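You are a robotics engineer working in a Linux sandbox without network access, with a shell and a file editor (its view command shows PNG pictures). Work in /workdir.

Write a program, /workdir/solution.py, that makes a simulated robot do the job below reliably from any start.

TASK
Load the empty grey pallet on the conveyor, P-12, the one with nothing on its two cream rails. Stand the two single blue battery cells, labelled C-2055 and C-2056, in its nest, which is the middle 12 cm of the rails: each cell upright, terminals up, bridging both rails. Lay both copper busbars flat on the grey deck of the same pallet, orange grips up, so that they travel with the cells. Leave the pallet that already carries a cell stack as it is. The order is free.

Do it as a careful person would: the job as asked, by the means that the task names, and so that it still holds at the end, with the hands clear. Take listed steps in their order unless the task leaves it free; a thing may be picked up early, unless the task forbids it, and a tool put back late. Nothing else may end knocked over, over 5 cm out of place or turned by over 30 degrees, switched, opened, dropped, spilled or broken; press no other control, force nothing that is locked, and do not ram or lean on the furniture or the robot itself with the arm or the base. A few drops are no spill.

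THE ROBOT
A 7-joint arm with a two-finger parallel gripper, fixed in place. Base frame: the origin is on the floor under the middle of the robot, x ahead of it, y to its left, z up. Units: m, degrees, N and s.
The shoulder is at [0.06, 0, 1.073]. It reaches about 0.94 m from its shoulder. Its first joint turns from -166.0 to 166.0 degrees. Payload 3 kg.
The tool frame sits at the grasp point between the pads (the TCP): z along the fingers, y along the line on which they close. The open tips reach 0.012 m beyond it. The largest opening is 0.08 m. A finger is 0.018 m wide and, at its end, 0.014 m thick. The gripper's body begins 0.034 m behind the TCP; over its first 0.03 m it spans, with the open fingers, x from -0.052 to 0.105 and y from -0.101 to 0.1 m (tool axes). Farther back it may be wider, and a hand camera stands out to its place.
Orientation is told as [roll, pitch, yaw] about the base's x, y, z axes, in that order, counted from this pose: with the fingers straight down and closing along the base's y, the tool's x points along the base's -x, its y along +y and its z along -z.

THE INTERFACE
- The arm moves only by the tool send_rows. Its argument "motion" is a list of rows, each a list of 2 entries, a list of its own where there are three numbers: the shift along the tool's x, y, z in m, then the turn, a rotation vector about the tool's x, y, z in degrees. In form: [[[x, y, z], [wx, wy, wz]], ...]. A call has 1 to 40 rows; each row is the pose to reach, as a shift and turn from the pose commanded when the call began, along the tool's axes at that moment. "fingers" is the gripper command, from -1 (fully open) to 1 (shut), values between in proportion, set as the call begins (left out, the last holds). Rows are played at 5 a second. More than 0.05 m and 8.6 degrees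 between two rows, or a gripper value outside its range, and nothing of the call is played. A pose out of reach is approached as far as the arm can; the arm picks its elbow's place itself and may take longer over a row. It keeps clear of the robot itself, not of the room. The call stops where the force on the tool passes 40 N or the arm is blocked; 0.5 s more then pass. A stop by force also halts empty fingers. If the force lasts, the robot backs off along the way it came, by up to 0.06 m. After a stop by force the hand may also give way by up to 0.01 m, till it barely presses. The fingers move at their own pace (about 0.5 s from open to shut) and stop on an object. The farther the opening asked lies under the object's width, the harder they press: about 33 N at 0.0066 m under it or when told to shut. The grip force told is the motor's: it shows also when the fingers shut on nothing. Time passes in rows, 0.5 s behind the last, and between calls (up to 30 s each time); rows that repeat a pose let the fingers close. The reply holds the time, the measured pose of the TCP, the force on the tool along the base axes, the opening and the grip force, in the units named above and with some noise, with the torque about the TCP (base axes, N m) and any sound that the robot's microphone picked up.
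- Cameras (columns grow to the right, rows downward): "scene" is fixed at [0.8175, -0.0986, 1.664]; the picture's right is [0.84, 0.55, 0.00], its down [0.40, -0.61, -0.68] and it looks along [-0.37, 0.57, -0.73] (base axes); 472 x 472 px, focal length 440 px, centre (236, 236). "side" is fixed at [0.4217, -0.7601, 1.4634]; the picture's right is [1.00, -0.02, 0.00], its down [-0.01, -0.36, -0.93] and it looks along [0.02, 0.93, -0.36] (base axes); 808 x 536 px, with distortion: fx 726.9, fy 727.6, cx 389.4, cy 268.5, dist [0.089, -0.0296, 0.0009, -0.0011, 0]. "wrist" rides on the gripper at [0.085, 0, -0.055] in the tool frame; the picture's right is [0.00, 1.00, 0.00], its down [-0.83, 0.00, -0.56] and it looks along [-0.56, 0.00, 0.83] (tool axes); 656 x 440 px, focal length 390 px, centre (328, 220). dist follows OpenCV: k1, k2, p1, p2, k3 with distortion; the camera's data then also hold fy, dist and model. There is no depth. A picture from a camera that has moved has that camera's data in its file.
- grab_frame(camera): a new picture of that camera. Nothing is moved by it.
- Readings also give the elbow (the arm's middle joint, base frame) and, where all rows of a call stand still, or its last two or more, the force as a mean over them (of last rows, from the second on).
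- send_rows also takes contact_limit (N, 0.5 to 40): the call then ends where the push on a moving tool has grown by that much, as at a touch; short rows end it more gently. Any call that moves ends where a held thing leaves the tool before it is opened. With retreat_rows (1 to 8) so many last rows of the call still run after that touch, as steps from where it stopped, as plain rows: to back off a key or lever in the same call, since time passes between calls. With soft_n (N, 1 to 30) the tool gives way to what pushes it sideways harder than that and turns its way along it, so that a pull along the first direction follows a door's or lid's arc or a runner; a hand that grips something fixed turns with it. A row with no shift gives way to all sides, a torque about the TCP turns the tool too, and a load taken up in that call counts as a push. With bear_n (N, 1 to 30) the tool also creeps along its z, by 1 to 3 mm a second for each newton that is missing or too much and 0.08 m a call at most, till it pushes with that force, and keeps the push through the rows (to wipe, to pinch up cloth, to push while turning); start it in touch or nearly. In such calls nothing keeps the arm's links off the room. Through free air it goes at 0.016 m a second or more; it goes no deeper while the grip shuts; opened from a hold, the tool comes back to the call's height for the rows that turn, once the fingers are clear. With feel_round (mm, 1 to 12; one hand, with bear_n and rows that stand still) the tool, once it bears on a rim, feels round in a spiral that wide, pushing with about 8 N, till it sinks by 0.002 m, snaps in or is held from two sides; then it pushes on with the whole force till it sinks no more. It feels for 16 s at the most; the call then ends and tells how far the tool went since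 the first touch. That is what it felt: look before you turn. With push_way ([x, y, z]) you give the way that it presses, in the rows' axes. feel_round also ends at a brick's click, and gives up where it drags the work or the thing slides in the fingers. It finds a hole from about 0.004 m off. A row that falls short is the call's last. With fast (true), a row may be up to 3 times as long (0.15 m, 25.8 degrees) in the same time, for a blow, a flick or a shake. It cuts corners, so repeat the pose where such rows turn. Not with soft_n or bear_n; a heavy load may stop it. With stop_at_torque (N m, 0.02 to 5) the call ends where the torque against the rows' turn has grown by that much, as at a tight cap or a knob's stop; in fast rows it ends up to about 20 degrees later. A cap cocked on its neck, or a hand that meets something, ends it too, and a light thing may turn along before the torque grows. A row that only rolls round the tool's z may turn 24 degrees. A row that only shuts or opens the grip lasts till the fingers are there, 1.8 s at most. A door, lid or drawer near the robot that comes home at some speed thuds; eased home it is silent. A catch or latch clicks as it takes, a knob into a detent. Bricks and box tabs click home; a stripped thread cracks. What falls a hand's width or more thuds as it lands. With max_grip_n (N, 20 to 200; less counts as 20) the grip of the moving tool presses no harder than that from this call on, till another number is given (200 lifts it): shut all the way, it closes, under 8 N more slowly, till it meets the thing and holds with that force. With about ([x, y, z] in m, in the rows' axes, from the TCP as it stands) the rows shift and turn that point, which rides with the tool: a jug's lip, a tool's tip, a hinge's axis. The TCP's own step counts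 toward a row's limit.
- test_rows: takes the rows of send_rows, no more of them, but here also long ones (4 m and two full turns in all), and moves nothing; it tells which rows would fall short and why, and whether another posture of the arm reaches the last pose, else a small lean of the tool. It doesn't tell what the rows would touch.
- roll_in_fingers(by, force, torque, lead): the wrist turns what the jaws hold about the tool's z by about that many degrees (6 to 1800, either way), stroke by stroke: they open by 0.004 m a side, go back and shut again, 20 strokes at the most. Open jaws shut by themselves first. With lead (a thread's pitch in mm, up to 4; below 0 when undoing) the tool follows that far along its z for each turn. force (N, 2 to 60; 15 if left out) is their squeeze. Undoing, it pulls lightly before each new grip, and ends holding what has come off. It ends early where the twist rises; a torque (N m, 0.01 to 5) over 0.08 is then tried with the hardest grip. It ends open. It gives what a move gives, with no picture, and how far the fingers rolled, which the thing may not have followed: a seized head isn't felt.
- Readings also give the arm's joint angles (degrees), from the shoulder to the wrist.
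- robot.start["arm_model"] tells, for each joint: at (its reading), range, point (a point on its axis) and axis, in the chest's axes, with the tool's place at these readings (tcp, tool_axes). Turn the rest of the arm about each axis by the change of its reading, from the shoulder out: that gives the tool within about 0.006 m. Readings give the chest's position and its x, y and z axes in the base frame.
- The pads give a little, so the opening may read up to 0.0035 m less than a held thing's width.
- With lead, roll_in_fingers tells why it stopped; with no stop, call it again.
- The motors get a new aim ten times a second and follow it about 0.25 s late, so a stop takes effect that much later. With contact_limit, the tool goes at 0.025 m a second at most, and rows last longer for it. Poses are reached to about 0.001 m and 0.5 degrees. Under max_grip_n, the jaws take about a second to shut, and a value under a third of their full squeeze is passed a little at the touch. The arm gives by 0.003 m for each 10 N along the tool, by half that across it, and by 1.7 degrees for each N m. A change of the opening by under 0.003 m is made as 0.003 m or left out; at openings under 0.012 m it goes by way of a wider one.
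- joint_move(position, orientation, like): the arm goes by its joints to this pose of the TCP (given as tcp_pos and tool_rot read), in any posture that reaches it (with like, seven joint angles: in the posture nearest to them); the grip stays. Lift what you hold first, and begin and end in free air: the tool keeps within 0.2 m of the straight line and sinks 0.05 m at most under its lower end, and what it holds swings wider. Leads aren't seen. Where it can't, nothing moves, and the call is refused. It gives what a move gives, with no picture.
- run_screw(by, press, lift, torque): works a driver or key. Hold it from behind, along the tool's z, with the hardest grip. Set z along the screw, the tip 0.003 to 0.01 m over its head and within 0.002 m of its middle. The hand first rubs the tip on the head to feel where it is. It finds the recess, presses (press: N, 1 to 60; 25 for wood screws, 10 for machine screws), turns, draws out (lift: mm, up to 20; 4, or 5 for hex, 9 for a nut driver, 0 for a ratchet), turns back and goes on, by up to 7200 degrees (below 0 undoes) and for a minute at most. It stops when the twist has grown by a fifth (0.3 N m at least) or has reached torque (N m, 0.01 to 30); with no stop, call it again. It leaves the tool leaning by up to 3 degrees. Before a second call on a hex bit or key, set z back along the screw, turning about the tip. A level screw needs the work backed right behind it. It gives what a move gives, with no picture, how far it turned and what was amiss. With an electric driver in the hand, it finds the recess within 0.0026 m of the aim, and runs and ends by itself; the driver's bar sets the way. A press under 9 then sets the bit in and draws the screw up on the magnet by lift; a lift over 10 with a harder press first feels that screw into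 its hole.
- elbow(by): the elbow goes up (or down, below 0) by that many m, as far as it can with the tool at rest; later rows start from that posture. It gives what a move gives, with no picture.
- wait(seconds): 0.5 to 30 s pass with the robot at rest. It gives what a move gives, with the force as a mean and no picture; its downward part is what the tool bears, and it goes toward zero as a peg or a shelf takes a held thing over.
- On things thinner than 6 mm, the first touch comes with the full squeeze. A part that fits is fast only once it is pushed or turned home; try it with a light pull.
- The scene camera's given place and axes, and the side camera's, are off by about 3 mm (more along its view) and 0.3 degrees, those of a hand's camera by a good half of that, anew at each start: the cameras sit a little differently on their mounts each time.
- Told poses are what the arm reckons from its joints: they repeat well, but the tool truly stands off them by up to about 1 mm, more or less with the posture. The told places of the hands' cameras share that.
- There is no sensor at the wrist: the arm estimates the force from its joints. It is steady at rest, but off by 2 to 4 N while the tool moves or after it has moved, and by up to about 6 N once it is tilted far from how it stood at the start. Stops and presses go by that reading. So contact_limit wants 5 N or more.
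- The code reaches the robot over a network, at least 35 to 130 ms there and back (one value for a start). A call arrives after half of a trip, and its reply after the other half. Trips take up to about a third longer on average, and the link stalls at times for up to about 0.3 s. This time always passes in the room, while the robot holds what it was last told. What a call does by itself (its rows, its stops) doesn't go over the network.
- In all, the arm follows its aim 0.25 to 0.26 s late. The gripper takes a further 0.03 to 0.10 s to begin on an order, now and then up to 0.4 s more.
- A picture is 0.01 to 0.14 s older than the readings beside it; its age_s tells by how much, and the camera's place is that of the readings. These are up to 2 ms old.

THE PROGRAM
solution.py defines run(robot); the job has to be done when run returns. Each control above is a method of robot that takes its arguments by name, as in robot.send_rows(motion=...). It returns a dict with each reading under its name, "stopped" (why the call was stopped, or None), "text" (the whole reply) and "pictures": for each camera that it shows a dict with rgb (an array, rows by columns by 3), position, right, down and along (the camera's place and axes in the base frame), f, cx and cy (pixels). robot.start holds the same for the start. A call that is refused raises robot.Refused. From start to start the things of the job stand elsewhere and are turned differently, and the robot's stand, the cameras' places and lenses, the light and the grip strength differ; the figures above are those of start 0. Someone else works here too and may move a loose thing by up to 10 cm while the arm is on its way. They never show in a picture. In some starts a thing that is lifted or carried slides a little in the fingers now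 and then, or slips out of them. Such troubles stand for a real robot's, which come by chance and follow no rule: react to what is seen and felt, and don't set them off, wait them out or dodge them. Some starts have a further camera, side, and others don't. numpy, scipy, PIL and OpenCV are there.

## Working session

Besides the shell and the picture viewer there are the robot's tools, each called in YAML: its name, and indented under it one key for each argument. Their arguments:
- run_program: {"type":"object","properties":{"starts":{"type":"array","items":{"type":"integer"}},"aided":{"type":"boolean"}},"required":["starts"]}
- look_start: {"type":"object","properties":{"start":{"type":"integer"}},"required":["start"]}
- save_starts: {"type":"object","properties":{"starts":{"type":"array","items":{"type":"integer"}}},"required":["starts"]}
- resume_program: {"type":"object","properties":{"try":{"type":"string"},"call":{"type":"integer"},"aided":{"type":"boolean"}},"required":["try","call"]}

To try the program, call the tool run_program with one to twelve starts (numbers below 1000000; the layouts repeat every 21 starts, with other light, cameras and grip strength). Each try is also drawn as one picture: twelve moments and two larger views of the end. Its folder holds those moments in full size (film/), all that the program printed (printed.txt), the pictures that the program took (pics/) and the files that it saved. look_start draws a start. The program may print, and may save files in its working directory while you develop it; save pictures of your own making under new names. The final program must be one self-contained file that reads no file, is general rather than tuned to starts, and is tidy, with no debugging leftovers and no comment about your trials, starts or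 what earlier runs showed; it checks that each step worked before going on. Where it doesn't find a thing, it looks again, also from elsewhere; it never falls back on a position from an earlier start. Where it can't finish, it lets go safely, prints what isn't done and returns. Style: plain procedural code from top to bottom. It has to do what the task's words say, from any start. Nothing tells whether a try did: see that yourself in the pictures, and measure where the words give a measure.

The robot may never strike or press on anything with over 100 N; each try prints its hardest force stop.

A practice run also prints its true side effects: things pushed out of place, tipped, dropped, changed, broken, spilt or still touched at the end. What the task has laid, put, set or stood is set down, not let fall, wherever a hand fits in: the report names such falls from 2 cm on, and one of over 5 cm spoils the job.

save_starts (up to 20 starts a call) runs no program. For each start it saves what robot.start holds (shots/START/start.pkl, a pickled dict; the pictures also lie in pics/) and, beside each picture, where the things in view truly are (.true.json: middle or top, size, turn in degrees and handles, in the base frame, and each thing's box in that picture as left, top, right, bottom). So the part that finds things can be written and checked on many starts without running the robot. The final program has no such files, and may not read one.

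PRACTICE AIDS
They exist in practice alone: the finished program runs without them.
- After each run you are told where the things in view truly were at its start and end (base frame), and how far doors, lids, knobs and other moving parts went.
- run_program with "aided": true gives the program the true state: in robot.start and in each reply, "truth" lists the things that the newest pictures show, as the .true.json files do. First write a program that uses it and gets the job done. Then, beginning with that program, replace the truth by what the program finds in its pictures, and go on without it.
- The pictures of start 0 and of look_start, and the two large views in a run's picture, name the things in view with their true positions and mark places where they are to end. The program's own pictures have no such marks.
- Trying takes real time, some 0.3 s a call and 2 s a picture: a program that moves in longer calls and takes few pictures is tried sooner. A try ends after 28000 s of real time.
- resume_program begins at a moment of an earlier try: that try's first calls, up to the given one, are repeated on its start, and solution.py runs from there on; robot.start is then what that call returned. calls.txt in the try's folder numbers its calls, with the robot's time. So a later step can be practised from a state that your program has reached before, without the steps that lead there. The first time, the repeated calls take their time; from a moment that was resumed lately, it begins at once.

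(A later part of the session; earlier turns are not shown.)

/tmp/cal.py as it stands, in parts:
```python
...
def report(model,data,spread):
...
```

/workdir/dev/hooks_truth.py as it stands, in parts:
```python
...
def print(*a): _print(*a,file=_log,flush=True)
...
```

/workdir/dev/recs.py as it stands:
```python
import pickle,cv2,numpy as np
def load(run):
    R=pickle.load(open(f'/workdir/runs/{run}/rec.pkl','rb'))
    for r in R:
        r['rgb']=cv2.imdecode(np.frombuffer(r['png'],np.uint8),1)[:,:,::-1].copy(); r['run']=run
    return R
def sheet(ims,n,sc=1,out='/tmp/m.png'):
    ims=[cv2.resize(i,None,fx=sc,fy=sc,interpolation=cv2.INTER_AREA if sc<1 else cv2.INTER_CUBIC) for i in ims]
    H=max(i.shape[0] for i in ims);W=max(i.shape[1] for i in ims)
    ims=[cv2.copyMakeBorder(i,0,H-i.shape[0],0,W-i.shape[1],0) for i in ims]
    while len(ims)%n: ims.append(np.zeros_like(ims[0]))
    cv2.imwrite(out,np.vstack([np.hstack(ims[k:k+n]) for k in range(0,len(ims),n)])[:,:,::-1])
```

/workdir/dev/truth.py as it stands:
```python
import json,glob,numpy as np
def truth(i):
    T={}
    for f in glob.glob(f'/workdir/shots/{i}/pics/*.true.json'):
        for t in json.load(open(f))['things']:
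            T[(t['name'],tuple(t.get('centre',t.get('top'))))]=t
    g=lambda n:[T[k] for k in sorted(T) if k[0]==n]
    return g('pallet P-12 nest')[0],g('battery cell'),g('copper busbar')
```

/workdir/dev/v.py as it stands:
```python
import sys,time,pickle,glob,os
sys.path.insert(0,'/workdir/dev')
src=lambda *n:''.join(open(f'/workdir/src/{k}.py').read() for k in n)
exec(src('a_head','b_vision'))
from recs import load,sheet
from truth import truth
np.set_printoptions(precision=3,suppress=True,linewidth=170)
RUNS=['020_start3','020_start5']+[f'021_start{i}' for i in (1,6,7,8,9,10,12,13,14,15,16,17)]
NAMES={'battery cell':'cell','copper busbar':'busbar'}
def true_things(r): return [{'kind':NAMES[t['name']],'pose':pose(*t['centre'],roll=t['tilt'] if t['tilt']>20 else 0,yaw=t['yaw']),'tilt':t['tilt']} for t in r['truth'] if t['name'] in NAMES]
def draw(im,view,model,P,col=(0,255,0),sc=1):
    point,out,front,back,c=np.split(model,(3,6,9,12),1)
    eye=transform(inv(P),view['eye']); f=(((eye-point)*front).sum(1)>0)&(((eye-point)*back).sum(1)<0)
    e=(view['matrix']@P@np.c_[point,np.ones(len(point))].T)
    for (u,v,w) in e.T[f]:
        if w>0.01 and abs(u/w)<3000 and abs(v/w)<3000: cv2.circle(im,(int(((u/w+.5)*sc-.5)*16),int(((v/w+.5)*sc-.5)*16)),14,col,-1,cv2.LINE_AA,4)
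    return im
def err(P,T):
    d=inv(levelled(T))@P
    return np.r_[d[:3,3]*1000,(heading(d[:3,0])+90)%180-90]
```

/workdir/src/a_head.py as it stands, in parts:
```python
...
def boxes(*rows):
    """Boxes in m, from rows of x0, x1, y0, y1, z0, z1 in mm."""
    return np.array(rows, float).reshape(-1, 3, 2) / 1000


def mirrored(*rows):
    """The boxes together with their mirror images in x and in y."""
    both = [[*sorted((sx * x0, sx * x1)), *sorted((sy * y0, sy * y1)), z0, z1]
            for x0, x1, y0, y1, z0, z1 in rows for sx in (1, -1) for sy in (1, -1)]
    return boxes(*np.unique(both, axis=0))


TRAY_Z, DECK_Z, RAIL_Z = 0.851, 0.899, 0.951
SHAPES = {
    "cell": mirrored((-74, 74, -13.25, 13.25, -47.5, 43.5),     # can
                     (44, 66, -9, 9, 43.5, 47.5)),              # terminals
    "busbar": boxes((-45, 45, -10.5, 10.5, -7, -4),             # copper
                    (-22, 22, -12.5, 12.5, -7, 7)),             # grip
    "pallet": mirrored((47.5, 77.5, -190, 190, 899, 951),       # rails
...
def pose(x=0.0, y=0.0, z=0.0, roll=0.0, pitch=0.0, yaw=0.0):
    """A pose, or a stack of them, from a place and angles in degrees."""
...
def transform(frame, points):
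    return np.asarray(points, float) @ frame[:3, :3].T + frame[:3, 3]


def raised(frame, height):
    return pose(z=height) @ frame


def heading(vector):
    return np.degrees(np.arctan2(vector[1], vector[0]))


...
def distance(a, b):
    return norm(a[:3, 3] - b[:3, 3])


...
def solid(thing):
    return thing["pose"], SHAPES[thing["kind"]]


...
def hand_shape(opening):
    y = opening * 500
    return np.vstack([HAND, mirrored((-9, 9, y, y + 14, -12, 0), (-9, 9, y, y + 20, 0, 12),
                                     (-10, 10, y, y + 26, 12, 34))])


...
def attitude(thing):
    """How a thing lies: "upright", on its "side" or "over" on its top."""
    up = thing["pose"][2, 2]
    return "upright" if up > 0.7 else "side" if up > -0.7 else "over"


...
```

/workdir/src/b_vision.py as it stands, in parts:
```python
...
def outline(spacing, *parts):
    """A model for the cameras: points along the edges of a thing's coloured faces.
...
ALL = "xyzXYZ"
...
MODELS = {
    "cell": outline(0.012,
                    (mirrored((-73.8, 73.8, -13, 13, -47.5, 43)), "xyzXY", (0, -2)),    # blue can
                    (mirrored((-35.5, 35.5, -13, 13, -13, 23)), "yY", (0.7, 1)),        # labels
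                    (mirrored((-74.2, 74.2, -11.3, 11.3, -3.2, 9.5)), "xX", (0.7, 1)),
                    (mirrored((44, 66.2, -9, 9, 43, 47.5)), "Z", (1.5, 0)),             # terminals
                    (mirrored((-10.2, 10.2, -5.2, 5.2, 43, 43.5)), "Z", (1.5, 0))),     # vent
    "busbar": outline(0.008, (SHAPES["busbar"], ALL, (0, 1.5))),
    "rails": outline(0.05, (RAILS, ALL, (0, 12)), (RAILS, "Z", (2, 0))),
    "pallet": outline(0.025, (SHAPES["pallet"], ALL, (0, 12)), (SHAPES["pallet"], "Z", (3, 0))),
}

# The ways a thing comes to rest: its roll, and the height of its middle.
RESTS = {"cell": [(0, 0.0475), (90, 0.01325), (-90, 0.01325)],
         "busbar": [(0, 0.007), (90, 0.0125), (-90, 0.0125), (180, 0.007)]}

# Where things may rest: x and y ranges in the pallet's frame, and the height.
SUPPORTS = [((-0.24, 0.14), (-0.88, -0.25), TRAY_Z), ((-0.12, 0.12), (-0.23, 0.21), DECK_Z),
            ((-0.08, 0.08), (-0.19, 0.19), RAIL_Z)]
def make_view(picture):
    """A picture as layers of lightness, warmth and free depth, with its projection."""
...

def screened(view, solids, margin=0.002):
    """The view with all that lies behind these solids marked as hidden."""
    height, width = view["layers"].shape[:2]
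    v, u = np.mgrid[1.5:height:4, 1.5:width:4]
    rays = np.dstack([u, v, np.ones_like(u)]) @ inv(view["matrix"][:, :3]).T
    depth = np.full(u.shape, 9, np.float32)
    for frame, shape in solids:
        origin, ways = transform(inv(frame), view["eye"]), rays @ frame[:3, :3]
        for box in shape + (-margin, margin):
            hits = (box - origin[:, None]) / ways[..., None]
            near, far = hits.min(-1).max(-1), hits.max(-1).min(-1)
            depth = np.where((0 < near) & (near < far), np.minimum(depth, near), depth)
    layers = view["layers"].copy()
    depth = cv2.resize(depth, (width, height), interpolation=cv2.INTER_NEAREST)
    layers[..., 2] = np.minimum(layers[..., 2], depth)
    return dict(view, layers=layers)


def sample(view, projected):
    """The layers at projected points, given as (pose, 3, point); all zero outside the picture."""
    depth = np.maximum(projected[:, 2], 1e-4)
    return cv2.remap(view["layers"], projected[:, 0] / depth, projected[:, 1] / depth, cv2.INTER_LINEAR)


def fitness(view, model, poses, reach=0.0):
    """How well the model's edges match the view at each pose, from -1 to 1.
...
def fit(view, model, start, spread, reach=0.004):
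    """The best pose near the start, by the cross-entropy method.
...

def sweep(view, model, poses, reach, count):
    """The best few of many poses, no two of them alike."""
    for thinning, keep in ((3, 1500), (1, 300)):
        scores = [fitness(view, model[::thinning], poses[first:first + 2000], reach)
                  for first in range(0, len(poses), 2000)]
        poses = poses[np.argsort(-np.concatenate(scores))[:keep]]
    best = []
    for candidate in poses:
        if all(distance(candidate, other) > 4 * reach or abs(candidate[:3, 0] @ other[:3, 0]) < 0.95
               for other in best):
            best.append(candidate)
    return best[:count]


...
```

View /tmp/m.png

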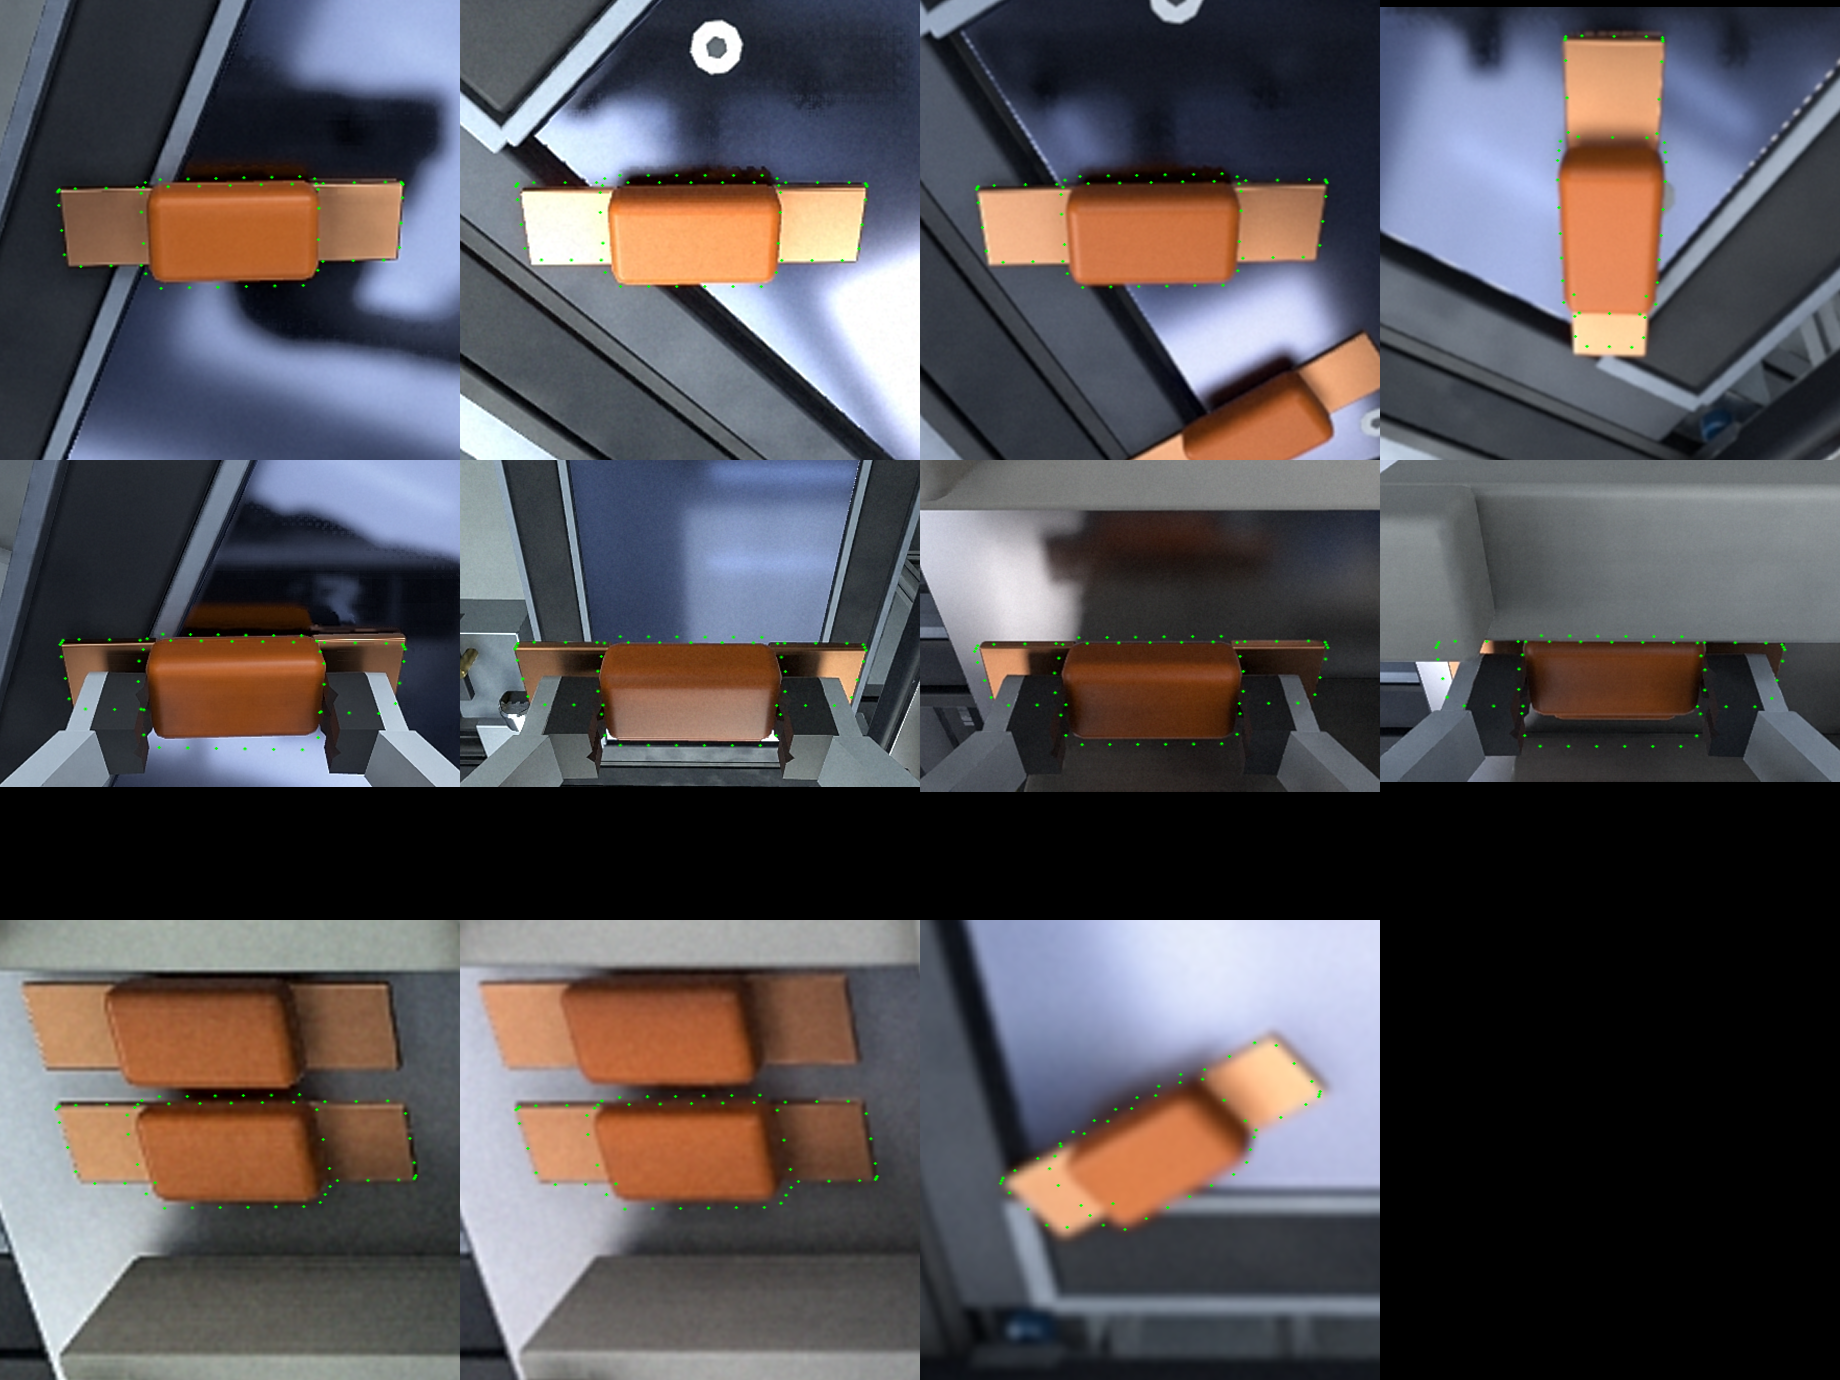

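```bash
cd /workdir && cat > /tmp/b.py <<'E'
exec(open('/tmp/cal.py').read())
B=pickle.load(open('/tmp/bus.pkl','rb'))
for dims in [((-45,45,-10,10,-6.5,-3.5),(-21,21,-11.5,11.5,-6,6)),((-45,45,-10,10,-5,-2),(-21,21,-11.3,11.3,-5.8,5.8)),((-45,45,-10,10,-7,-4),(-21,21,-11.3,11.3,-5,5.8))]:
    M=outline(0.008,(boxes(*dims),ALL,(0,1.5))); print(dims)
    for tag in 'as':
        E=report(M,[b[:3] for b in B if b[3]==tag and b[0]['run'][:3]=='021'],(0.003,0.003,0,1,1,2,0.003))
E
python /tmp/b.py
```

```text
((-45, 45, -10, 10, -6.5, -3.5), (-21, 21, -11.5, 11.5, -6, 6))
   ('x21.0', 'y11.5', 'fx', '[0.  1.5]') 30 [-0.35 -0.02  0.14]
   ('x21.0', 'y11.5', 'fy', '[0.  1.5]') 156 [-0.45 -0.22  0.55]
   ('x21.0', 'z-6.0', 'fx', '[0.  1.5]') 15 [-0.15 -0.1   0.68]
   ('x21.0', 'z6.0', 'fz', '[0.  1.5]') 171 [-0.1   0.15  0.3 ]
   ('x45.0', 'y10.0', 'fx', '[0.  1.5]') 18 [-0.1   0.    0.09]
   ('x45.0', 'y10.0', 'fy', '[0.  1.5]') 151 [-0.1   0.    0.15]
   ('x45.0', 'z-3.5', 'fz', '[0.  1.5]') 165 [-0.15 -0.1   0.  ]
   ('x45.0', 'z-6.5', 'fx', '[0.  1.5]') 9 [-0.1  -0.05  0.05]
   ('y10.0', 'z-3.5', 'fz', '[0.  1.5]') 203 [0.23 0.55 0.9 ]
   ('y10.0', 'z-6.5', 'fy', '[0.  1.5]') 245 [0.3 0.7 1.4]
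   ('y11.5', 'z-6.0', 'fy', '[0.  1.5]') 102 [0.05 0.25 2.08]
   ('y11.5', 'z6.0', 'fz', '[0.  1.5]') 180 [-0.11  0.05  0.4 ]
  mean [-0.071  0.184  1.705 -0.154 -0.119  0.533] sd [1.27  1.568 2.101 0.597 0.785 0.042]
   ('x21.0', 'y11.5', 'fx', '[0.  1.5]') 137 [-0.9  -0.65 -0.3 ]
   ('x21.0', 'y11.5', 'fy', '[0.  1.5]') 131 [-0.8  -0.55 -0.37]
   ('x21.0', 'z-6.0', 'fx', '[0.  1.5]') 116 [-1.35 -0.92 -0.5 ]
   ('x21.0', 'z6.0', 'fz', '[0.  1.5]') 115 [-0.35 -0.15  0.18]
   ('x45.0', 'y10.0', 'fx', '[0.  1.5]') 121 [-0.1   0.05  0.2 ]
   ('x45.0', 'y10.0', 'fy', '[0.  1.5]') 124 [-0.15  0.05  0.2 ]
   ('x45.0', 'z-3.5', 'fz', '[0.  1.5]') 129 [-0.2 -0.1  0.1]
   ('x45.0', 'z-6.5', 'fx', '[0.  1.5]') 116 [0.1  0.3  0.45]
   ('y10.0', 'z-3.5', 'fz', '[0.  1.5]') 252 [0.1  0.5  0.86]
   ('y10.0', 'z-6.5', 'fy', '[0.  1.5]') 455 [0.1 0.6 1.1]
   ('y11.5', 'z-6.0', 'fy', '[0.  1.5]') 217 [-1.1  -0.7   0.35]
   ('y11.5', 'z6.0', 'fz', '[0.  1.5]') 231 [-0.3   0.05  0.6 ]
  mean [-0.059  0.133 -0.546 -0.232  0.117  0.546] sd [2.052 1.985 2.511 0.748 0.63  0.139]
((-45, 45, -10, 10, -5, -2), (-21, 21, -11.3, 11.3, -5.8, 5.8))
   ('x21.0', 'y11.3', 'fx', '[0.  1.5]') 30 [-0.29  0.    0.2 ]
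   ('x21.0', 'y11.3', 'fy', '[0.  1.5]') 156 [-0.4  -0.15  0.81]
   ('x21.0', 'z-5.8', 'fx', '[0.  1.5]') 15 [-0.17 -0.05  0.58]
   ('x21.0', 'z5.8', 'fz', '[0.  1.5]') 171 [0.05 0.25 0.45]
   ('x45.0', 'y10.0', 'fx', '[0.  1.5]') 18 [-0.1  -0.02  0.05]
   ('x45.0', 'y10.0', 'fy', '[0.  1.5]') 150 [-0.15  0.    0.15]
   ('x45.0', 'z-2.0', 'fz', '[0.  1.5]') 165 [-0.3 -0.2 -0.1]
   ('x45.0', 'z-5.0', 'fx', '[0.  1.5]') 9 [-0.15 -0.1   0.1 ]
   ('y10.0', 'z-2.0', 'fz', '[0.  1.5]') 204 [0.   0.35 0.65]
   ('y10.0', 'z-5.0', 'fy', '[0.  1.5]') 148 [0.4  0.83 1.8 ]
   ('y11.3', 'z-5.8', 'fy', '[0.  1.5]') 100 [-0.06  0.33  2.06]
   ('y11.3', 'z5.8', 'fz', '[0.  1.5]') 180 [0.25 0.4  0.7 ]
  mean [-0.138  0.217  0.993  0.163 -0.052  0.532] sd [1.351 1.731 2.284 0.957 1.255 0.039]
   ('x21.0', 'y11.3', 'fx', '[0.  1.5]') 134 [-0.85 -0.65 -0.4 ]
   ('x21.0', 'y11.3', 'fy', '[0.  1.5]') 133 [-0.85 -0.55 -0.25]
   ('x21.0', 'z-5.8', 'fx', '[0.  1.5]') 111 [-1.6  -1.15 -0.65]
   ('x21.0', 'z5.8', 'fz', '[0.  1.5]') 118 [-0.05  0.18  0.45]
   ('x45.0', 'y10.0', 'fx', '[0.  1.5]') 121 [-0.15  0.05  0.2 ]
   ('x45.0', 'y10.0', 'fy', '[0.  1.5]') 123 [-0.25  0.    0.2 ]
   ('x45.0', 'z-2.0', 'fz', '[0.  1.5]') 129 [-0.4 -0.3 -0.1]
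   ('x45.0', 'z-5.0', 'fx', '[0.  1.5]') 116 [0.15 0.45 0.6 ]
   ('y10.0', 'z-2.0', 'fz', '[0.  1.5]') 260 [0.  0.3 0.8]
   ('y10.0', 'z-5.0', 'fy', '[0.  1.5]') 233 [0.6  0.8  1.15]
   ('y11.3', 'z-5.8', 'fy', '[0.  1.5]') 217 [-1.1  -0.45  0.5 ]
   ('y11.3', 'z5.8', 'fz', '[0.  1.5]') 230 [0.1  0.48 1.  ]
  mean [ 0.085  0.271 -0.41   0.053  0.167  0.528] sd [2.002 1.796 2.538 1.094 0.859 0.136]
((-45, 45, -10, 10, -7, -4), (-21, 21, -11.3, 11.3, -5, 5.8))
   ('x21.0', 'y11.3', 'fx', '[0.  1.5]') 30 [-0.39 -0.1   0.23]
   ('x21.0', 'y11.3', 'fy', '[0.  1.5]') 156 [-0.36 -0.2   0.65]
   ('x21.0', 'z5.8', 'fz', '[0.  1.5]') 171 [-0.1  0.1  0.3]
   ('x45.0', 'y10.0', 'fx', '[0.  1.5]') 18 [-0.1   0.    0.09]
   ('x45.0', 'y10.0', 'fy', '[0.  1.5]') 151 [-0.15  0.    0.2 ]
   ('x45.0', 'z-4.0', 'fz', '[0.  1.5]') 165 [-0.15 -0.1   0.  ]
   ('x45.0', 'z-7.0', 'fx', '[0.  1.5]') 9 [-0.1  -0.05  0.05]
   ('y10.0', 'z-4.0', 'fz', '[0.  1.5]') 203 [0.2  0.55 0.93]
   ('y10.0', 'z-7.0', 'fy', '[0.  1.5]') 247 [0.2  0.7  1.63]
   ('y11.3', 'z-5.0', 'fy', '[0.  1.5]') 90 [0.25 0.55 1.28]
   ('y11.3', 'z5.8', 'fz', '[0.  1.5]') 180 [-0.1   0.1   0.45]
  mean [-0.105  0.248  2.27  -0.017 -0.095  0.534] sd [1.295 1.695 2.243 0.581 0.831 0.041]
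   ('x21.0', 'y11.3', 'fx', '[0.  1.5]') 137 [-0.85 -0.65 -0.35]
   ('x21.0', 'y11.3', 'fy', '[0.  1.5]') 129 [-0.65 -0.35 -0.2 ]
   ('x21.0', 'z5.8', 'fz', '[0.  1.5]') 114 [-0.3  -0.1   0.15]
   ('x45.0', 'y10.0', 'fx', '[0.  1.5]') 122 [-0.25 -0.1   0.05]
   ('x45.0', 'y10.0', 'fy', '[0.  1.5]') 125 [-0.15  0.05  0.2 ]
   ('x45.0', 'z-4.0', 'fz', '[0.  1.5]') 129 [-0.15  0.    0.25]
   ('x45.0', 'z-7.0', 'fx', '[0.  1.5]') 116 [-0.11  0.    0.2 ]
   ('y10.0', 'z-4.0', 'fz', '[0.  1.5]') 252 [0.2 0.5 1. ]
   ('y10.0', 'z-7.0', 'fy', '[0.  1.5]') 456 [0.  0.5 1. ]
   ('y11.3', 'z-5.0', 'fy', '[0.  1.5]') 216 [-0.6  -0.17  0.8 ]
   ('y11.3', 'z5.8', 'fz', '[0.  1.5]') 231 [-0.15  0.2   0.7 ]
  mean [ 0.066  0.196  0.003 -0.26  -0.019  0.56 ] sd [1.892 2.086 2.511 0.702 0.608 0.14 ]
```

```bash
cd /workdir && python - <<'E'
s=open('src/b_vision.py').read()
s=s.replace('''    "busbar": outline(0.008, (SHAPES["busbar"], ALL, (0, 1.5))),
''','''    "busbar": outline(0.008,
                      (mirrored((-45, 45, -10.7, 10.7, -7, -4)), ALL, (0, 1.5)),        # copper
                      (mirrored((-20.7, 20.7, -11.3, 11.3, -5, 5.8)), ALL, (0, 1.5))),  # rounded grip
''')
s=s.replace('''RESTS = {"cell": [(0, 0.0475), (90, 0.01325), (-90, 0.01325)],
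         "busbar": [(0, 0.007), (90, 0.0125), (-90, 0.0125), (180, 0.007)]}
''','''RESTS = {"cell": {"upright": (0, 0.0475), "side": (90, 0.01325)},
         "busbar": {"upright": (0, 0.007), "side": (90, 0.0125), "over": (180, 0.007)}}
''')
s=s[:s.index('def sweep(')]+'''def rating(view, model, frame):
    """The fitness of a single pose, a little forgiving."""
    return fitness(view, model, frame[None], 0.0015)[0]


def grid(*ranges):
    """All combinations of the values, as one array for each range."""
    return [values.ravel() for values in np.meshgrid(*ranges)]


def shortlist(view, model, poses, reach, keep):
    """The poses that match best, the best first."""
    scores = [fitness(view, model, poses[first:first + 2000], reach) for first in range(0, len(poses), 2000)]
    return poses[np.argsort(-np.concatenate(scores))[:keep]]


def sample_at(view, points):
    """The layers where these points of the room appear."""
    projected = (view["matrix"][:, :3] @ points.T + view["matrix"][:, 3:]).astype(np.float32)
    return np.concatenate([sample(view, projected[None, :, first:first + 30000])[0]
                           for first in range(0, len(points), 30000)])


def spot_pallet(view):
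    """The likeliest pose within reach of a pallet whose rails are bare all along, or None."""
    x, y, turn = grid(np.arange(-0.95, 0.95, 0.015), np.arange(-0.95, 0.95, 0.015), np.arange(-90, 90, 5))
    poses = pose(x, y, yaw=heading((x, y)) + turn)[np.abs(np.hypot(x, y) - 0.7) < 0.25]
    tops = np.array(grid((-0.0625, 0.0625), np.linspace(-0.17, 0.17, 7), RAIL_Z, 1))
    warm = sample_at(view, (poses @ tops)[:, :3].transpose(0, 2, 1).reshape(-1, 3))[:, 1]
    cream = np.exp(-((warm - 0.13) / 0.08) ** 2).reshape(len(poses), -1).mean(1)
    likely = np.argsort(-cream)[:1500]
    scores = fitness(view, MODELS["rails"], poses[likely], 0.01) * cream[likely]
    return poses[likely[scores.argmax()]] if scores.max() > 0.22 else None


def measure_pallet(view, guess):
    """The pallet's pose in a close view, searched for around the guess."""
    x, y, yaw = grid(np.arange(-0.04, 0.04, 0.004), np.arange(-0.12, 0.12, 0.004), np.arange(-7.5, 8, 1.5))
    poses = shortlist(view, MODELS["rails"], guess @ pose(x, y, yaw=yaw), 0.004, 500)
    start = shortlist(view, MODELS["pallet"], poses, 0.003, 1)[0]
    return fit(view, MODELS["pallet"], start, (0.002, 0.002, 0.002, 0, 0, 0.7, 0), 0.003)


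def resting(kind, lie, spots, yaws):
    """The poses of a thing that rests in this way on these spots with these yaws."""
    roll, height = RESTS[kind][lie]
    poses = np.repeat(pose(z=height, roll=roll, yaw=yaws)[None], len(spots), 0)
    poses[..., :3, 3] += spots[:, None]
    return poses.reshape(-1, 4, 4)


def measure(view, thing):
    """The thing as the view shows it near where it is thought to be, or None.

    It is taken to rest at the same height unless another matches clearly better.
    """
    kind, model = thing["kind"], MODELS[thing["kind"]]
    foot = thing["pose"][:3, 3] - (0, 0, RESTS[kind][attitude(thing)][1])
    spots = foot + np.transpose(grid(*[np.arange(-0.015, 0.016, 0.003)] * 2, 0))
    yaws = heading(thing["pose"][:3, 0]) + np.add(*grid(np.arange(-15, 16, 3), (0, 180)))
    options = []
    for lie in RESTS[kind]:
        start = shortlist(view, model, resting(kind, lie, spots, yaws), 0.003, 1)[0]
        level = fit(view, model, start, (0.002, 0.002, 0, 1.5, 1.5, 2, 0), 0.003)
        free = fit(view, model, level, (0.003, 0.003, 0, 4, 4, 2, 0.008))
        options += [(rating(view, model, level), level), (rating(view, model, free) - 0.05, free)]
    score, best = max(options, key=lambda option: option[0])
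    return {"kind": kind, "pose": best, "score": score} if score > LEAST_SCORE[kind] else None


def find_things(view, pallet):
    """The cells and busbars that the view shows on the supports around the pallet."""
    spots = np.vstack([transform(pallet, np.transpose(grid(np.arange(*x, 0.006), np.arange(*y, 0.006), z)))
                       for x, y, z in SUPPORTS])
    found = []
    for kind in RESTS:
        model, poses = MODELS[kind], []
        for lie, (_, height) in RESTS[kind].items():
            _, warm, depth = sample_at(view, spots + (0, 0, height)).T
            likely = spots[(depth > 0) & ((warm > 0.6) | (kind == "cell"))]
            if len(likely):
                yaws = np.arange(0, 360 if lie == "side" else 180, 6)
                poses.append(shortlist(view, model[::5], resting(kind, lie, likely, yaws), 0.005, 3000))
        for _ in range(3 if poses else 0):
            guess = {"kind": kind, "pose": shortlist(view, model, np.vstack(poses), 0.004, 1)[0]}
            thing = measure(view, guess)
            if thing:
                found.append(thing)
            view = screened(view, [solid(thing or guess)], 0.004)
    return found


def measure_held(view, hand, held):
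    """The pose in the hand of the cell that it holds, or None if the view doesn't show it."""
    model = MODELS["cell"]
    x, z, pitch = grid(np.arange(-0.03, 0.03, 0.002), np.arange(-0.03, 0.008, 0.002), np.arange(-21, 22, 3))
    poses = shortlist(view, model[::2], hand @ pose(x, 0, z, pitch=pitch) @ held, 0.003, 200)
    seen = shortlist(view, model, poses, 0.002, 1)[0]
    for spread in (1, 0.4):
        seen = fit(view, model, seen, spread * np.array([0.0015, 0.0015, 0.0015, 0.3, 1.5, 0.3, 0]), 0.002)
    if rating(view, model, seen) < LEAST_SCORE["held"]:
        return None
    change = inv(hand) @ seen @ inv(held)
    return pose(change[0, 3], 0, change[2, 3], pitch=-np.degrees(np.arcsin(change[2, 0]))) @ held


'''
s=s.replace('''# The ways a thing comes''','''LEAST_SCORE = {"cell": 0.38, "busbar": 0.42, "pallet": 0.4, "held": 0.15}

# The ways a thing comes''')
open('src/b_vision.py','w').write(s)
E
cat > dev/vtest.py <<'E'
exec(open('/workdir/dev/v.py').read())
import multiprocessing as mp
for k in ('cell','busbar'): LEAST_SCORE[k]=0.2
def look(r,bias):
    v=make_view(dict(r,position=np.array(r['position'])-bias*r['hand'][:3,2]))
    return screened(v,[(r['hand'],hand_shape(r['opening']))])
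def fmt(things,TT):
    s='';used=[]
    for t in things:
        m=[i for i,T in enumerate(TT) if T['kind']==t['kind'] and distance(T['pose'],t['pose'])<0.014]
        if m and m[0] not in used:
            used.append(m[0]); e=err(t['pose'],TT[m[0]]['pose']); tilt=np.degrees(np.arccos(t['pose'][2,2]))
            bad=np.abs(e).max()>4.5 or abs(tilt-TT[m[0]]['tilt'])>4
            s+=' %s%.2f'%(t['kind'][0].upper(),t['score'])+('!%s %d/%d'%(e.round().astype(int),tilt,TT[m[0]]['tilt']) if bad else '')
        else: s+=' (%s%.2f)'%(t['kind'][0],t['score'])
    return s,used
def work(run):
    R=load(run); txt=''; mode=sys.argv[1]
    P=measure_pallet(look(R[0],0),R[0]['pallet']@pose(0.012,-0.05,yaw=3)); bias=P[2,3]; P=raised(P,-bias)
    txt+=f"{run} pallet {err(P,R[0]['pallet']).round(1)} bias {bias*1000:.1f}\n"
    for k,r in enumerate(R):
        TT=true_things(r); t0=time.time()
        if r['tag']=='survey' and mode=='s':
            v=look(r,bias); s,used=fmt(find_things(v,P),TT)
            miss=[T['kind'][0] for i,T in enumerate(TT) if i not in used and sample_at(v,T['pose'][None,:3,3])[0,2]>0]
            txt+=f"  {k} {s} {'MISS'+str(miss) if miss else ''}\n"
        if r['tag']=='approach' and mode=='a':
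            v=look(r,bias); T=min(TT,key=lambda t:norm((t['pose']-r['hand'])[:2,3]))
            t=measure(v,dict(T,pose=T['pose']@pose(0.004,-0.005,0,yaw=2)))
            txt+=f"  {k} {fmt([t],TT)[0] if t else None} {err(t['pose'],T['pose']).round(1)}\n"
        if r['tag']=='check_hold' and r['kind']=='cell' and mode=='h':
            v=look(r,bias); T=min(TT,key=lambda t:distance(t['pose'],r['hand']))
            if R[k-1]['tag']=='approach': planned=r['held']
            h=measure_held(v,r['hand'],planned)
            txt+=f"  {k} {rating(v,MODELS['cell'],r['hand']@h):.2f} {((inv(r['hand'])@T['pose'])[:3,3]-planned[:3,3])[::2]*1000} {((h-planned)[:3:2,3]*1000).round(1)} {np.degrees(np.arcsin((r['hand']@h)[2,0])):.1f}/{T['tilt']} {time.time()-t0:.1f}\n" if h is not None else f'  {k} None\n'
    return txt
if __name__=='__main__':
  with mp.Pool(2) as p:
    for t in p.imap(work,sys.argv[2:] or RUNS): print(t,end='')
E
export OMP_NUM_THREADS=1 OPENBLAS_NUM_THREADS=1; time python dev/vtest.py s
```

```text
020_start3 pallet [0.2 0.4 0.  0. ] bias -1.1
  0  
  1  (c0.24) (c0.25) (b0.49) (b0.51) 
  2  C0.74 C0.64 B0.75 B0.63 (b0.56) 
  7  (c0.27) C0.50![4 0 5 1] 1/0 
  8  (c0.39) C0.53 (c0.24) (b0.40) (b0.43) 
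  9  C0.62 (c0.24) B0.75 B0.68 (b0.61) 
  14  C0.81 (c0.28) C0.42![3 0 5 0] 1/0 (b0.46) (b0.44) 
  15  C0.69 (c0.23) (c0.25) (b0.45) (b0.34) 
  16  B0.72 B0.67 (b0.67) 
  21  C0.81 (c0.30) C0.44 B0.70 (b0.43) (b0.23) 
  22  C0.69 (c0.25) B0.66 (b0.57) (b0.51) 
  23  B0.75 (b0.61) (b0.49) 
  28  C0.80 (c0.29) C0.44 B0.65 B0.61![ 2  6 -5  0] 11/0 (b0.40) 
  29  C0.69 (c0.23) (c0.25) B0.68 B0.56 (b0.47) 
020_start5 pallet [ 1.7  0.7  0.  -0.2] bias 3.8
  0  
  1  (c0.23) (c0.27) (b0.43) (b0.42) 
  2  C0.62![ 1 -7  0  0] 4/0 C0.74 (c0.31) B0.78 B0.77 (b0.70) 
  7  (c0.28) C0.46 
  8  (c0.38) (c0.22) (c0.27) (b0.43) (b0.45) (b0.32) 
  9  C0.73 (c0.63) (c0.31) B0.77 B0.78 (b0.71) 
  14  C0.55 (c0.30) C0.42![1 0 5 0] 1/0 
  15  C0.72 (c0.22) (c0.24) (b0.44) (b0.46) (b0.43) 
  16  (c0.22) B0.76 B0.64 (b0.69) 
  21  C0.55 (c0.28) C0.39 B0.78 (b0.51) (b0.39) 
  22  C0.69 (c0.22) (c0.28) B0.71 (b0.64) (b0.51) 
  23  (c0.22) B0.76 (b0.68) (b0.67) 
  28  C0.80 C0.65 (c0.34) B0.78 B0.73 (b0.50) 
  29  C0.69 (c0.23) (c0.27) B0.69 B0.67![ 2 -3  0  1] 4/0 (b0.50) 
021_start1 pallet [ 1.7  1.9  0.  -0.2] bias 0.9
  0  
  1  C0.56 C0.50![-5  0 -2  0] 2/1 (c0.25) B0.81 B0.75 (b0.61) 
  6  C0.66 
  7  C0.55 (c0.28) B0.80 B0.76 (b0.62) 
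  12  C0.78 C0.57 
  13  B0.80 B0.74 (b0.61) 
  18  C0.77 C0.57 B0.77 (b0.46) (b0.37) 
  19  B0.80 (b0.61) 
  24  C0.75 C0.56 B0.74 (b0.66) (b0.56) 
  25  (c0.23) B0.61 (b0.60) (b0.35) 
  30  C0.77 C0.57 B0.61 B0.56 (b0.47) 
021_start6 pallet [-0.6  0.3  0.   0.2] bias -1.4
  0  (c0.20) 
  1  C0.62 C0.56 B0.62 B0.57 (b0.40) 
  6  C0.66 
  7  C0.57 B0.66 B0.63 (b0.52) 
  12  C0.76 C0.57 (c0.21) 
  13  (c0.21) (c0.21) B0.64 B0.63 (b0.40) 
  18  C0.75 C0.57 (c0.21) B0.70 (b0.59) (b0.48) 
  19  B0.57 (b0.39) (b0.35) 
  24  C0.75 C0.57 (c0.22) B0.70 (b0.50) (b0.44) 
  25  (c0.21) B0.53 (b0.51) (b0.44) 
  30  C0.57 C0.74 B0.69 B0.65 (b0.40) 
021_start7 pallet [-2.3 -1.7  0.  -0.1] bias 2.5
  0  
  1  C0.59 C0.66 (c0.30) (b0.69) B0.65 (b0.61) MISS['b']
  4  
  5  C0.66 C0.59 (c0.30) B0.66 (b0.71) (b0.53) MISS['b']
  10  C0.64 
  11  C0.67 (c0.20) (b0.69) B0.66 (b0.60) MISS['b']
  16  C0.75 C0.56 
  17  (c0.24) B0.67 B0.58 (b0.62) 
  22  C0.75 C0.56 B0.77 (b0.60) (b0.49) 
  23  (c0.23) (c0.21) B0.67 (b0.53) 
  25  C0.75 C0.56 B0.76 (b0.64) (b0.49) 
  26  (c0.21) B0.75 (b0.56) 
  31  C0.76 C0.56 B0.74 B0.72 (b0.61) 
021_start8 pallet [ 1.1 -0.6  0.  -0. ] bias -0.6
  0  
  1  C0.59 C0.50 B0.78 B0.60![ 0  4 -1 -3] 0/6 (b0.60) 
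  6  (c0.30) (c0.25) C0.49 
  7  C0.53 B0.78 B0.60![ 0  5 -1 -3] 0/6 (b0.57) 
  10  (c0.26) (c0.27) C0.51 
  11  C0.55 (c0.20) B0.60![ 0  4 -1 -2] 1/6 (b0.58) B0.65 
  16  C0.73 (c0.25) C0.38 
  17  B0.59![-1  4 -1 -3] 0/6 (b0.58) B0.66 
  22  C0.72 (c0.26) C0.38 B0.77 (b0.68) (b0.48) 
  23  (c0.26) B0.64 (b0.59) 
  28  C0.72 (c0.29) C0.40 B0.71 B0.64 (b0.43) 
021_start9 pallet [ 0.1 -1.1  0.   0.1] bias -0.2
  0  
  1  C0.64 C0.50 (c0.23) B0.72 B0.70 (b0.60) 
  6  (c0.20) C0.60 
  7  C0.63 (c0.39) B0.69 (b0.58) (b0.48) MISS['b']
  12  C0.73 C0.55 
  13  MISS['b', 'b']
  18  C0.73 C0.53 B0.76 (b0.67) (b0.53) 
  19  B0.73 (b0.51) (b0.43) 
  24  C0.74 C0.53 B0.76 (b0.67) (b0.51) 
  25  MISS['b']
  30  C0.73 C0.53 B0.76 B0.75 (b0.64) 
021_start10 pallet [-1.4 -0.1  0.  -0.2] bias -1.9
  0  
  1  C0.59 C0.61 (c0.29) (b0.69) B0.60 (b0.44) MISS['b']
  6  C0.63 (c0.21) 
  7  C0.65 (c0.24) B0.68 B0.59 (b0.68) 
  12  C0.73 C0.53 
  13  B0.53 B0.45 (b0.41) 
  16  C0.74 C0.55 
  17  (c0.21) B0.57 B0.48 (b0.47) 
  22  C0.74 C0.54 B0.76 (b0.67) (b0.55) 
  23  B0.57 (b0.40) 
  28  C0.74 C0.54 B0.69 (b0.58) (b0.52) MISS['b']
021_start12 pallet [-1.9  0.5  0.  -0.1] bias 3.7
  0  
  1  C0.50 C0.46 B0.72 B0.64 (b0.53) 
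  6  C0.58 
  7  C0.55 B0.72 B0.64 (b0.60) 
  12  C0.68 C0.49 
  13  B0.69 (b0.58) B0.35![ 9  9 -1  0] 177/2 
  15  C0.68 C0.49 
  16  B0.69 B0.63 (b0.61) 
  21  C0.69 C0.50 B0.74 (b0.64) (b0.50) 
  22  B0.64 (b0.58) (b0.21) 
  27  C0.69 C0.50 B0.74 (b0.53) (b0.49) 
  28  (b0.34) MISS['b']
  33  C0.69 C0.50 B0.71 B0.70 (b0.59) 
021_start13 pallet [1.  1.7 0.  0. ] bias 2.4
  0  (c0.24) 
  1  C0.55 C0.68 (c0.25) B0.72 B0.81 (b0.54) 
  6  C0.69 (c0.27) 
  7  C0.64 (c0.23) B0.75 B0.81 (b0.54) 
  12  C0.58 C0.75 
  13  B0.60![ 2  5  8 -1] 3/2 B0.51 (b0.27) 
  18  C0.57 C0.74 B0.76 (b0.65) (b0.52) 
  19  (c0.20) (c0.23) B0.81 (b0.59) 
  22  C0.75 C0.57 B0.76 (b0.66) (b0.54) 
  23  (c0.25) B0.63 (b0.41) 
021_start14 pallet [-3.   0.5  0.  -0.2] bias 1.6
  0  
  1  C0.63![-1 -5 -1  1] 3/5 C0.57 (c0.58) B0.73 B0.74 (b0.71) 
  6  C0.61 
  7  C0.62![-1 -5 -1  1] 3/5 (c0.57) (c0.47) B0.73 B0.74 (b0.72) 
  9  C0.61 
  10  C0.62![-1 -5 -1  2] 2/5 (c0.56) (c0.44) B0.73 B0.74 (b0.65) 
  15  C0.73 (c0.23) C0.41 
  16  B0.69 (b0.66) MISS['b']
  21  C0.72 (c0.22) C0.41 B0.75 (b0.66) (b0.47) 
  22  B0.75 (b0.68) (b0.28) 
  27  C0.72 C0.53 B0.68 B0.62 (b0.54) 
021_start15 pallet [-2.9 -0.3  0.   0.1] bias -0.2
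  0  
  1  C0.59 C0.55 (c0.23) B0.78 B0.67 (b0.56) 
  4  
  5  C0.65 C0.59 (c0.24) B0.68 B0.55 (b0.52) 
  10  C0.62 (c0.24) 
  11  C0.64 B0.68 B0.46 (b0.54) 
  15  C0.61 (c0.24) 
  16  C0.64 B0.67 (b0.53) MISS['b']
  21  C0.61 (c0.22) 
  22  C0.64 B0.20![-3 -5 -2 -3] 1/3 (b0.34) MISS['b']
  27  C0.61 (c0.20) B0.76 (b0.66) (b0.56) 
  28  C0.64 MISS['b']
021_start16 pallet [-0.2 -1.5  0.   0.2] bias -0.4
  0  
  1  C0.70 C0.54 (c0.33) B0.80 B0.70 (b0.55) 
  6  C0.65 
  7  C0.69 (c0.34) (c0.25) B0.80 B0.69 (b0.58) 
  12  C0.56 C0.75 
  13  (c0.21) B0.79 B0.70![-5 -1 -2  0] 0/0 (b0.59) 
  18  (c0.27) C0.55 C0.71 B0.78 (b0.46) (b0.29) 
  19  (c0.21) B0.69![-5 -1 -2  0] 0/0 (b0.52) 
  24  C0.75 C0.56 (c0.21) B0.77 (b0.67) (b0.51) 
  25  (c0.20) B0.59 (b0.55) 
  30  C0.55 C0.74 B0.77 B0.74 (b0.65) 
021_start17 pallet [ 1.1 -0.9  0.   0.2] bias 1.1
  0  
  1  C0.72 C0.54 (c0.65) B0.74 B0.75 (b0.68) 
  6  C0.65 
  7  C0.72 (c0.63) (c0.52) B0.74 B0.75 (b0.70) 
  12  C0.75 C0.55 
  13  B0.75 B0.75 (b0.60) 
  18  C0.74 C0.55 (c0.20) B0.76 (b0.67) (b0.53) 
  19  (c0.26) B0.76 (b0.59) (b0.35) 
  24  C0.75 C0.56 B0.75 B0.74 (b0.64) 
real	4m29.780s
user	8m25.853s
sys	0m3.088s
```

```bash
cd /workdir && python - <<'E'
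s=open('src/b_vision.py').read()
s=s.replace('''def screened(view, solids, margin=0.002):
    """The view with all that lies behind these solids marked as hidden."""''','''def screened(view, solids, ahead=0.0):
    """The view with all marked as hidden that lies behind these solids, or up to so far before them."""''')
s=s.replace('shape + (-margin, margin)','shape + (-0.002, 0.002)').replace('np.minimum(depth, near), depth)','np.minimum(depth, near - ahead), depth)')
s=s.replace('[solid(thing or guess)], 0.004)','[solid(thing or guess)], 0.1)')
open('src/b_vision.py','w').write(s)
E
cat > /tmp/b.py <<'E'
import sys; sys.argv=['x']; __name__='x'
exec(open('/workdir/dev/vtest.py').read())
ims=[]
for run,k in (('021_start9',13),('021_start9',7),('021_start12',13),('021_start12',28),('021_start8',16),('021_start14',15),('021_start15',22),('021_start13',13),('021_start10',13),('021_start7',1),('021_start14',16),('021_start10',28)):
    r=load(run)[k]; v=look(r,0); im=r['rgb'].copy(); F=find_things(v,r['pallet'])
    print(run,k,fmt(F,true_things(r))[0])
    for t in F: draw(im,v,MODELS[t['kind']],t['pose'],(0,255,0) if t['score']>0.4 else (255,0,255))
    ims.append(im)
sheet(ims,3,1)
E
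python /tmp/b.py
```

```text
021_start9 13 
021_start9 7  C0.63 (c0.24) B0.66
021_start12 13  B0.69 B0.40
021_start12 28 
021_start8 16  C0.72 C0.52
021_start14 15  C0.73 C0.52
021_start15 22  C0.64 (c0.25) (c0.20) B0.60 B0.55 (b0.50)
021_start13 13  B0.81![-5 -1  0 -1] 0/0 B0.73
021_start10 13  (c0.20) (c0.22) (c0.25) B0.53 B0.52
021_start7 1  C0.65 C0.58 (c0.31) B0.65![ 6  3 11  0] 7/2 B0.64
021_start14 16  B0.72 B0.74 (b0.30)
021_start10 28  C0.69 C0.50 B0.71 B0.70
```

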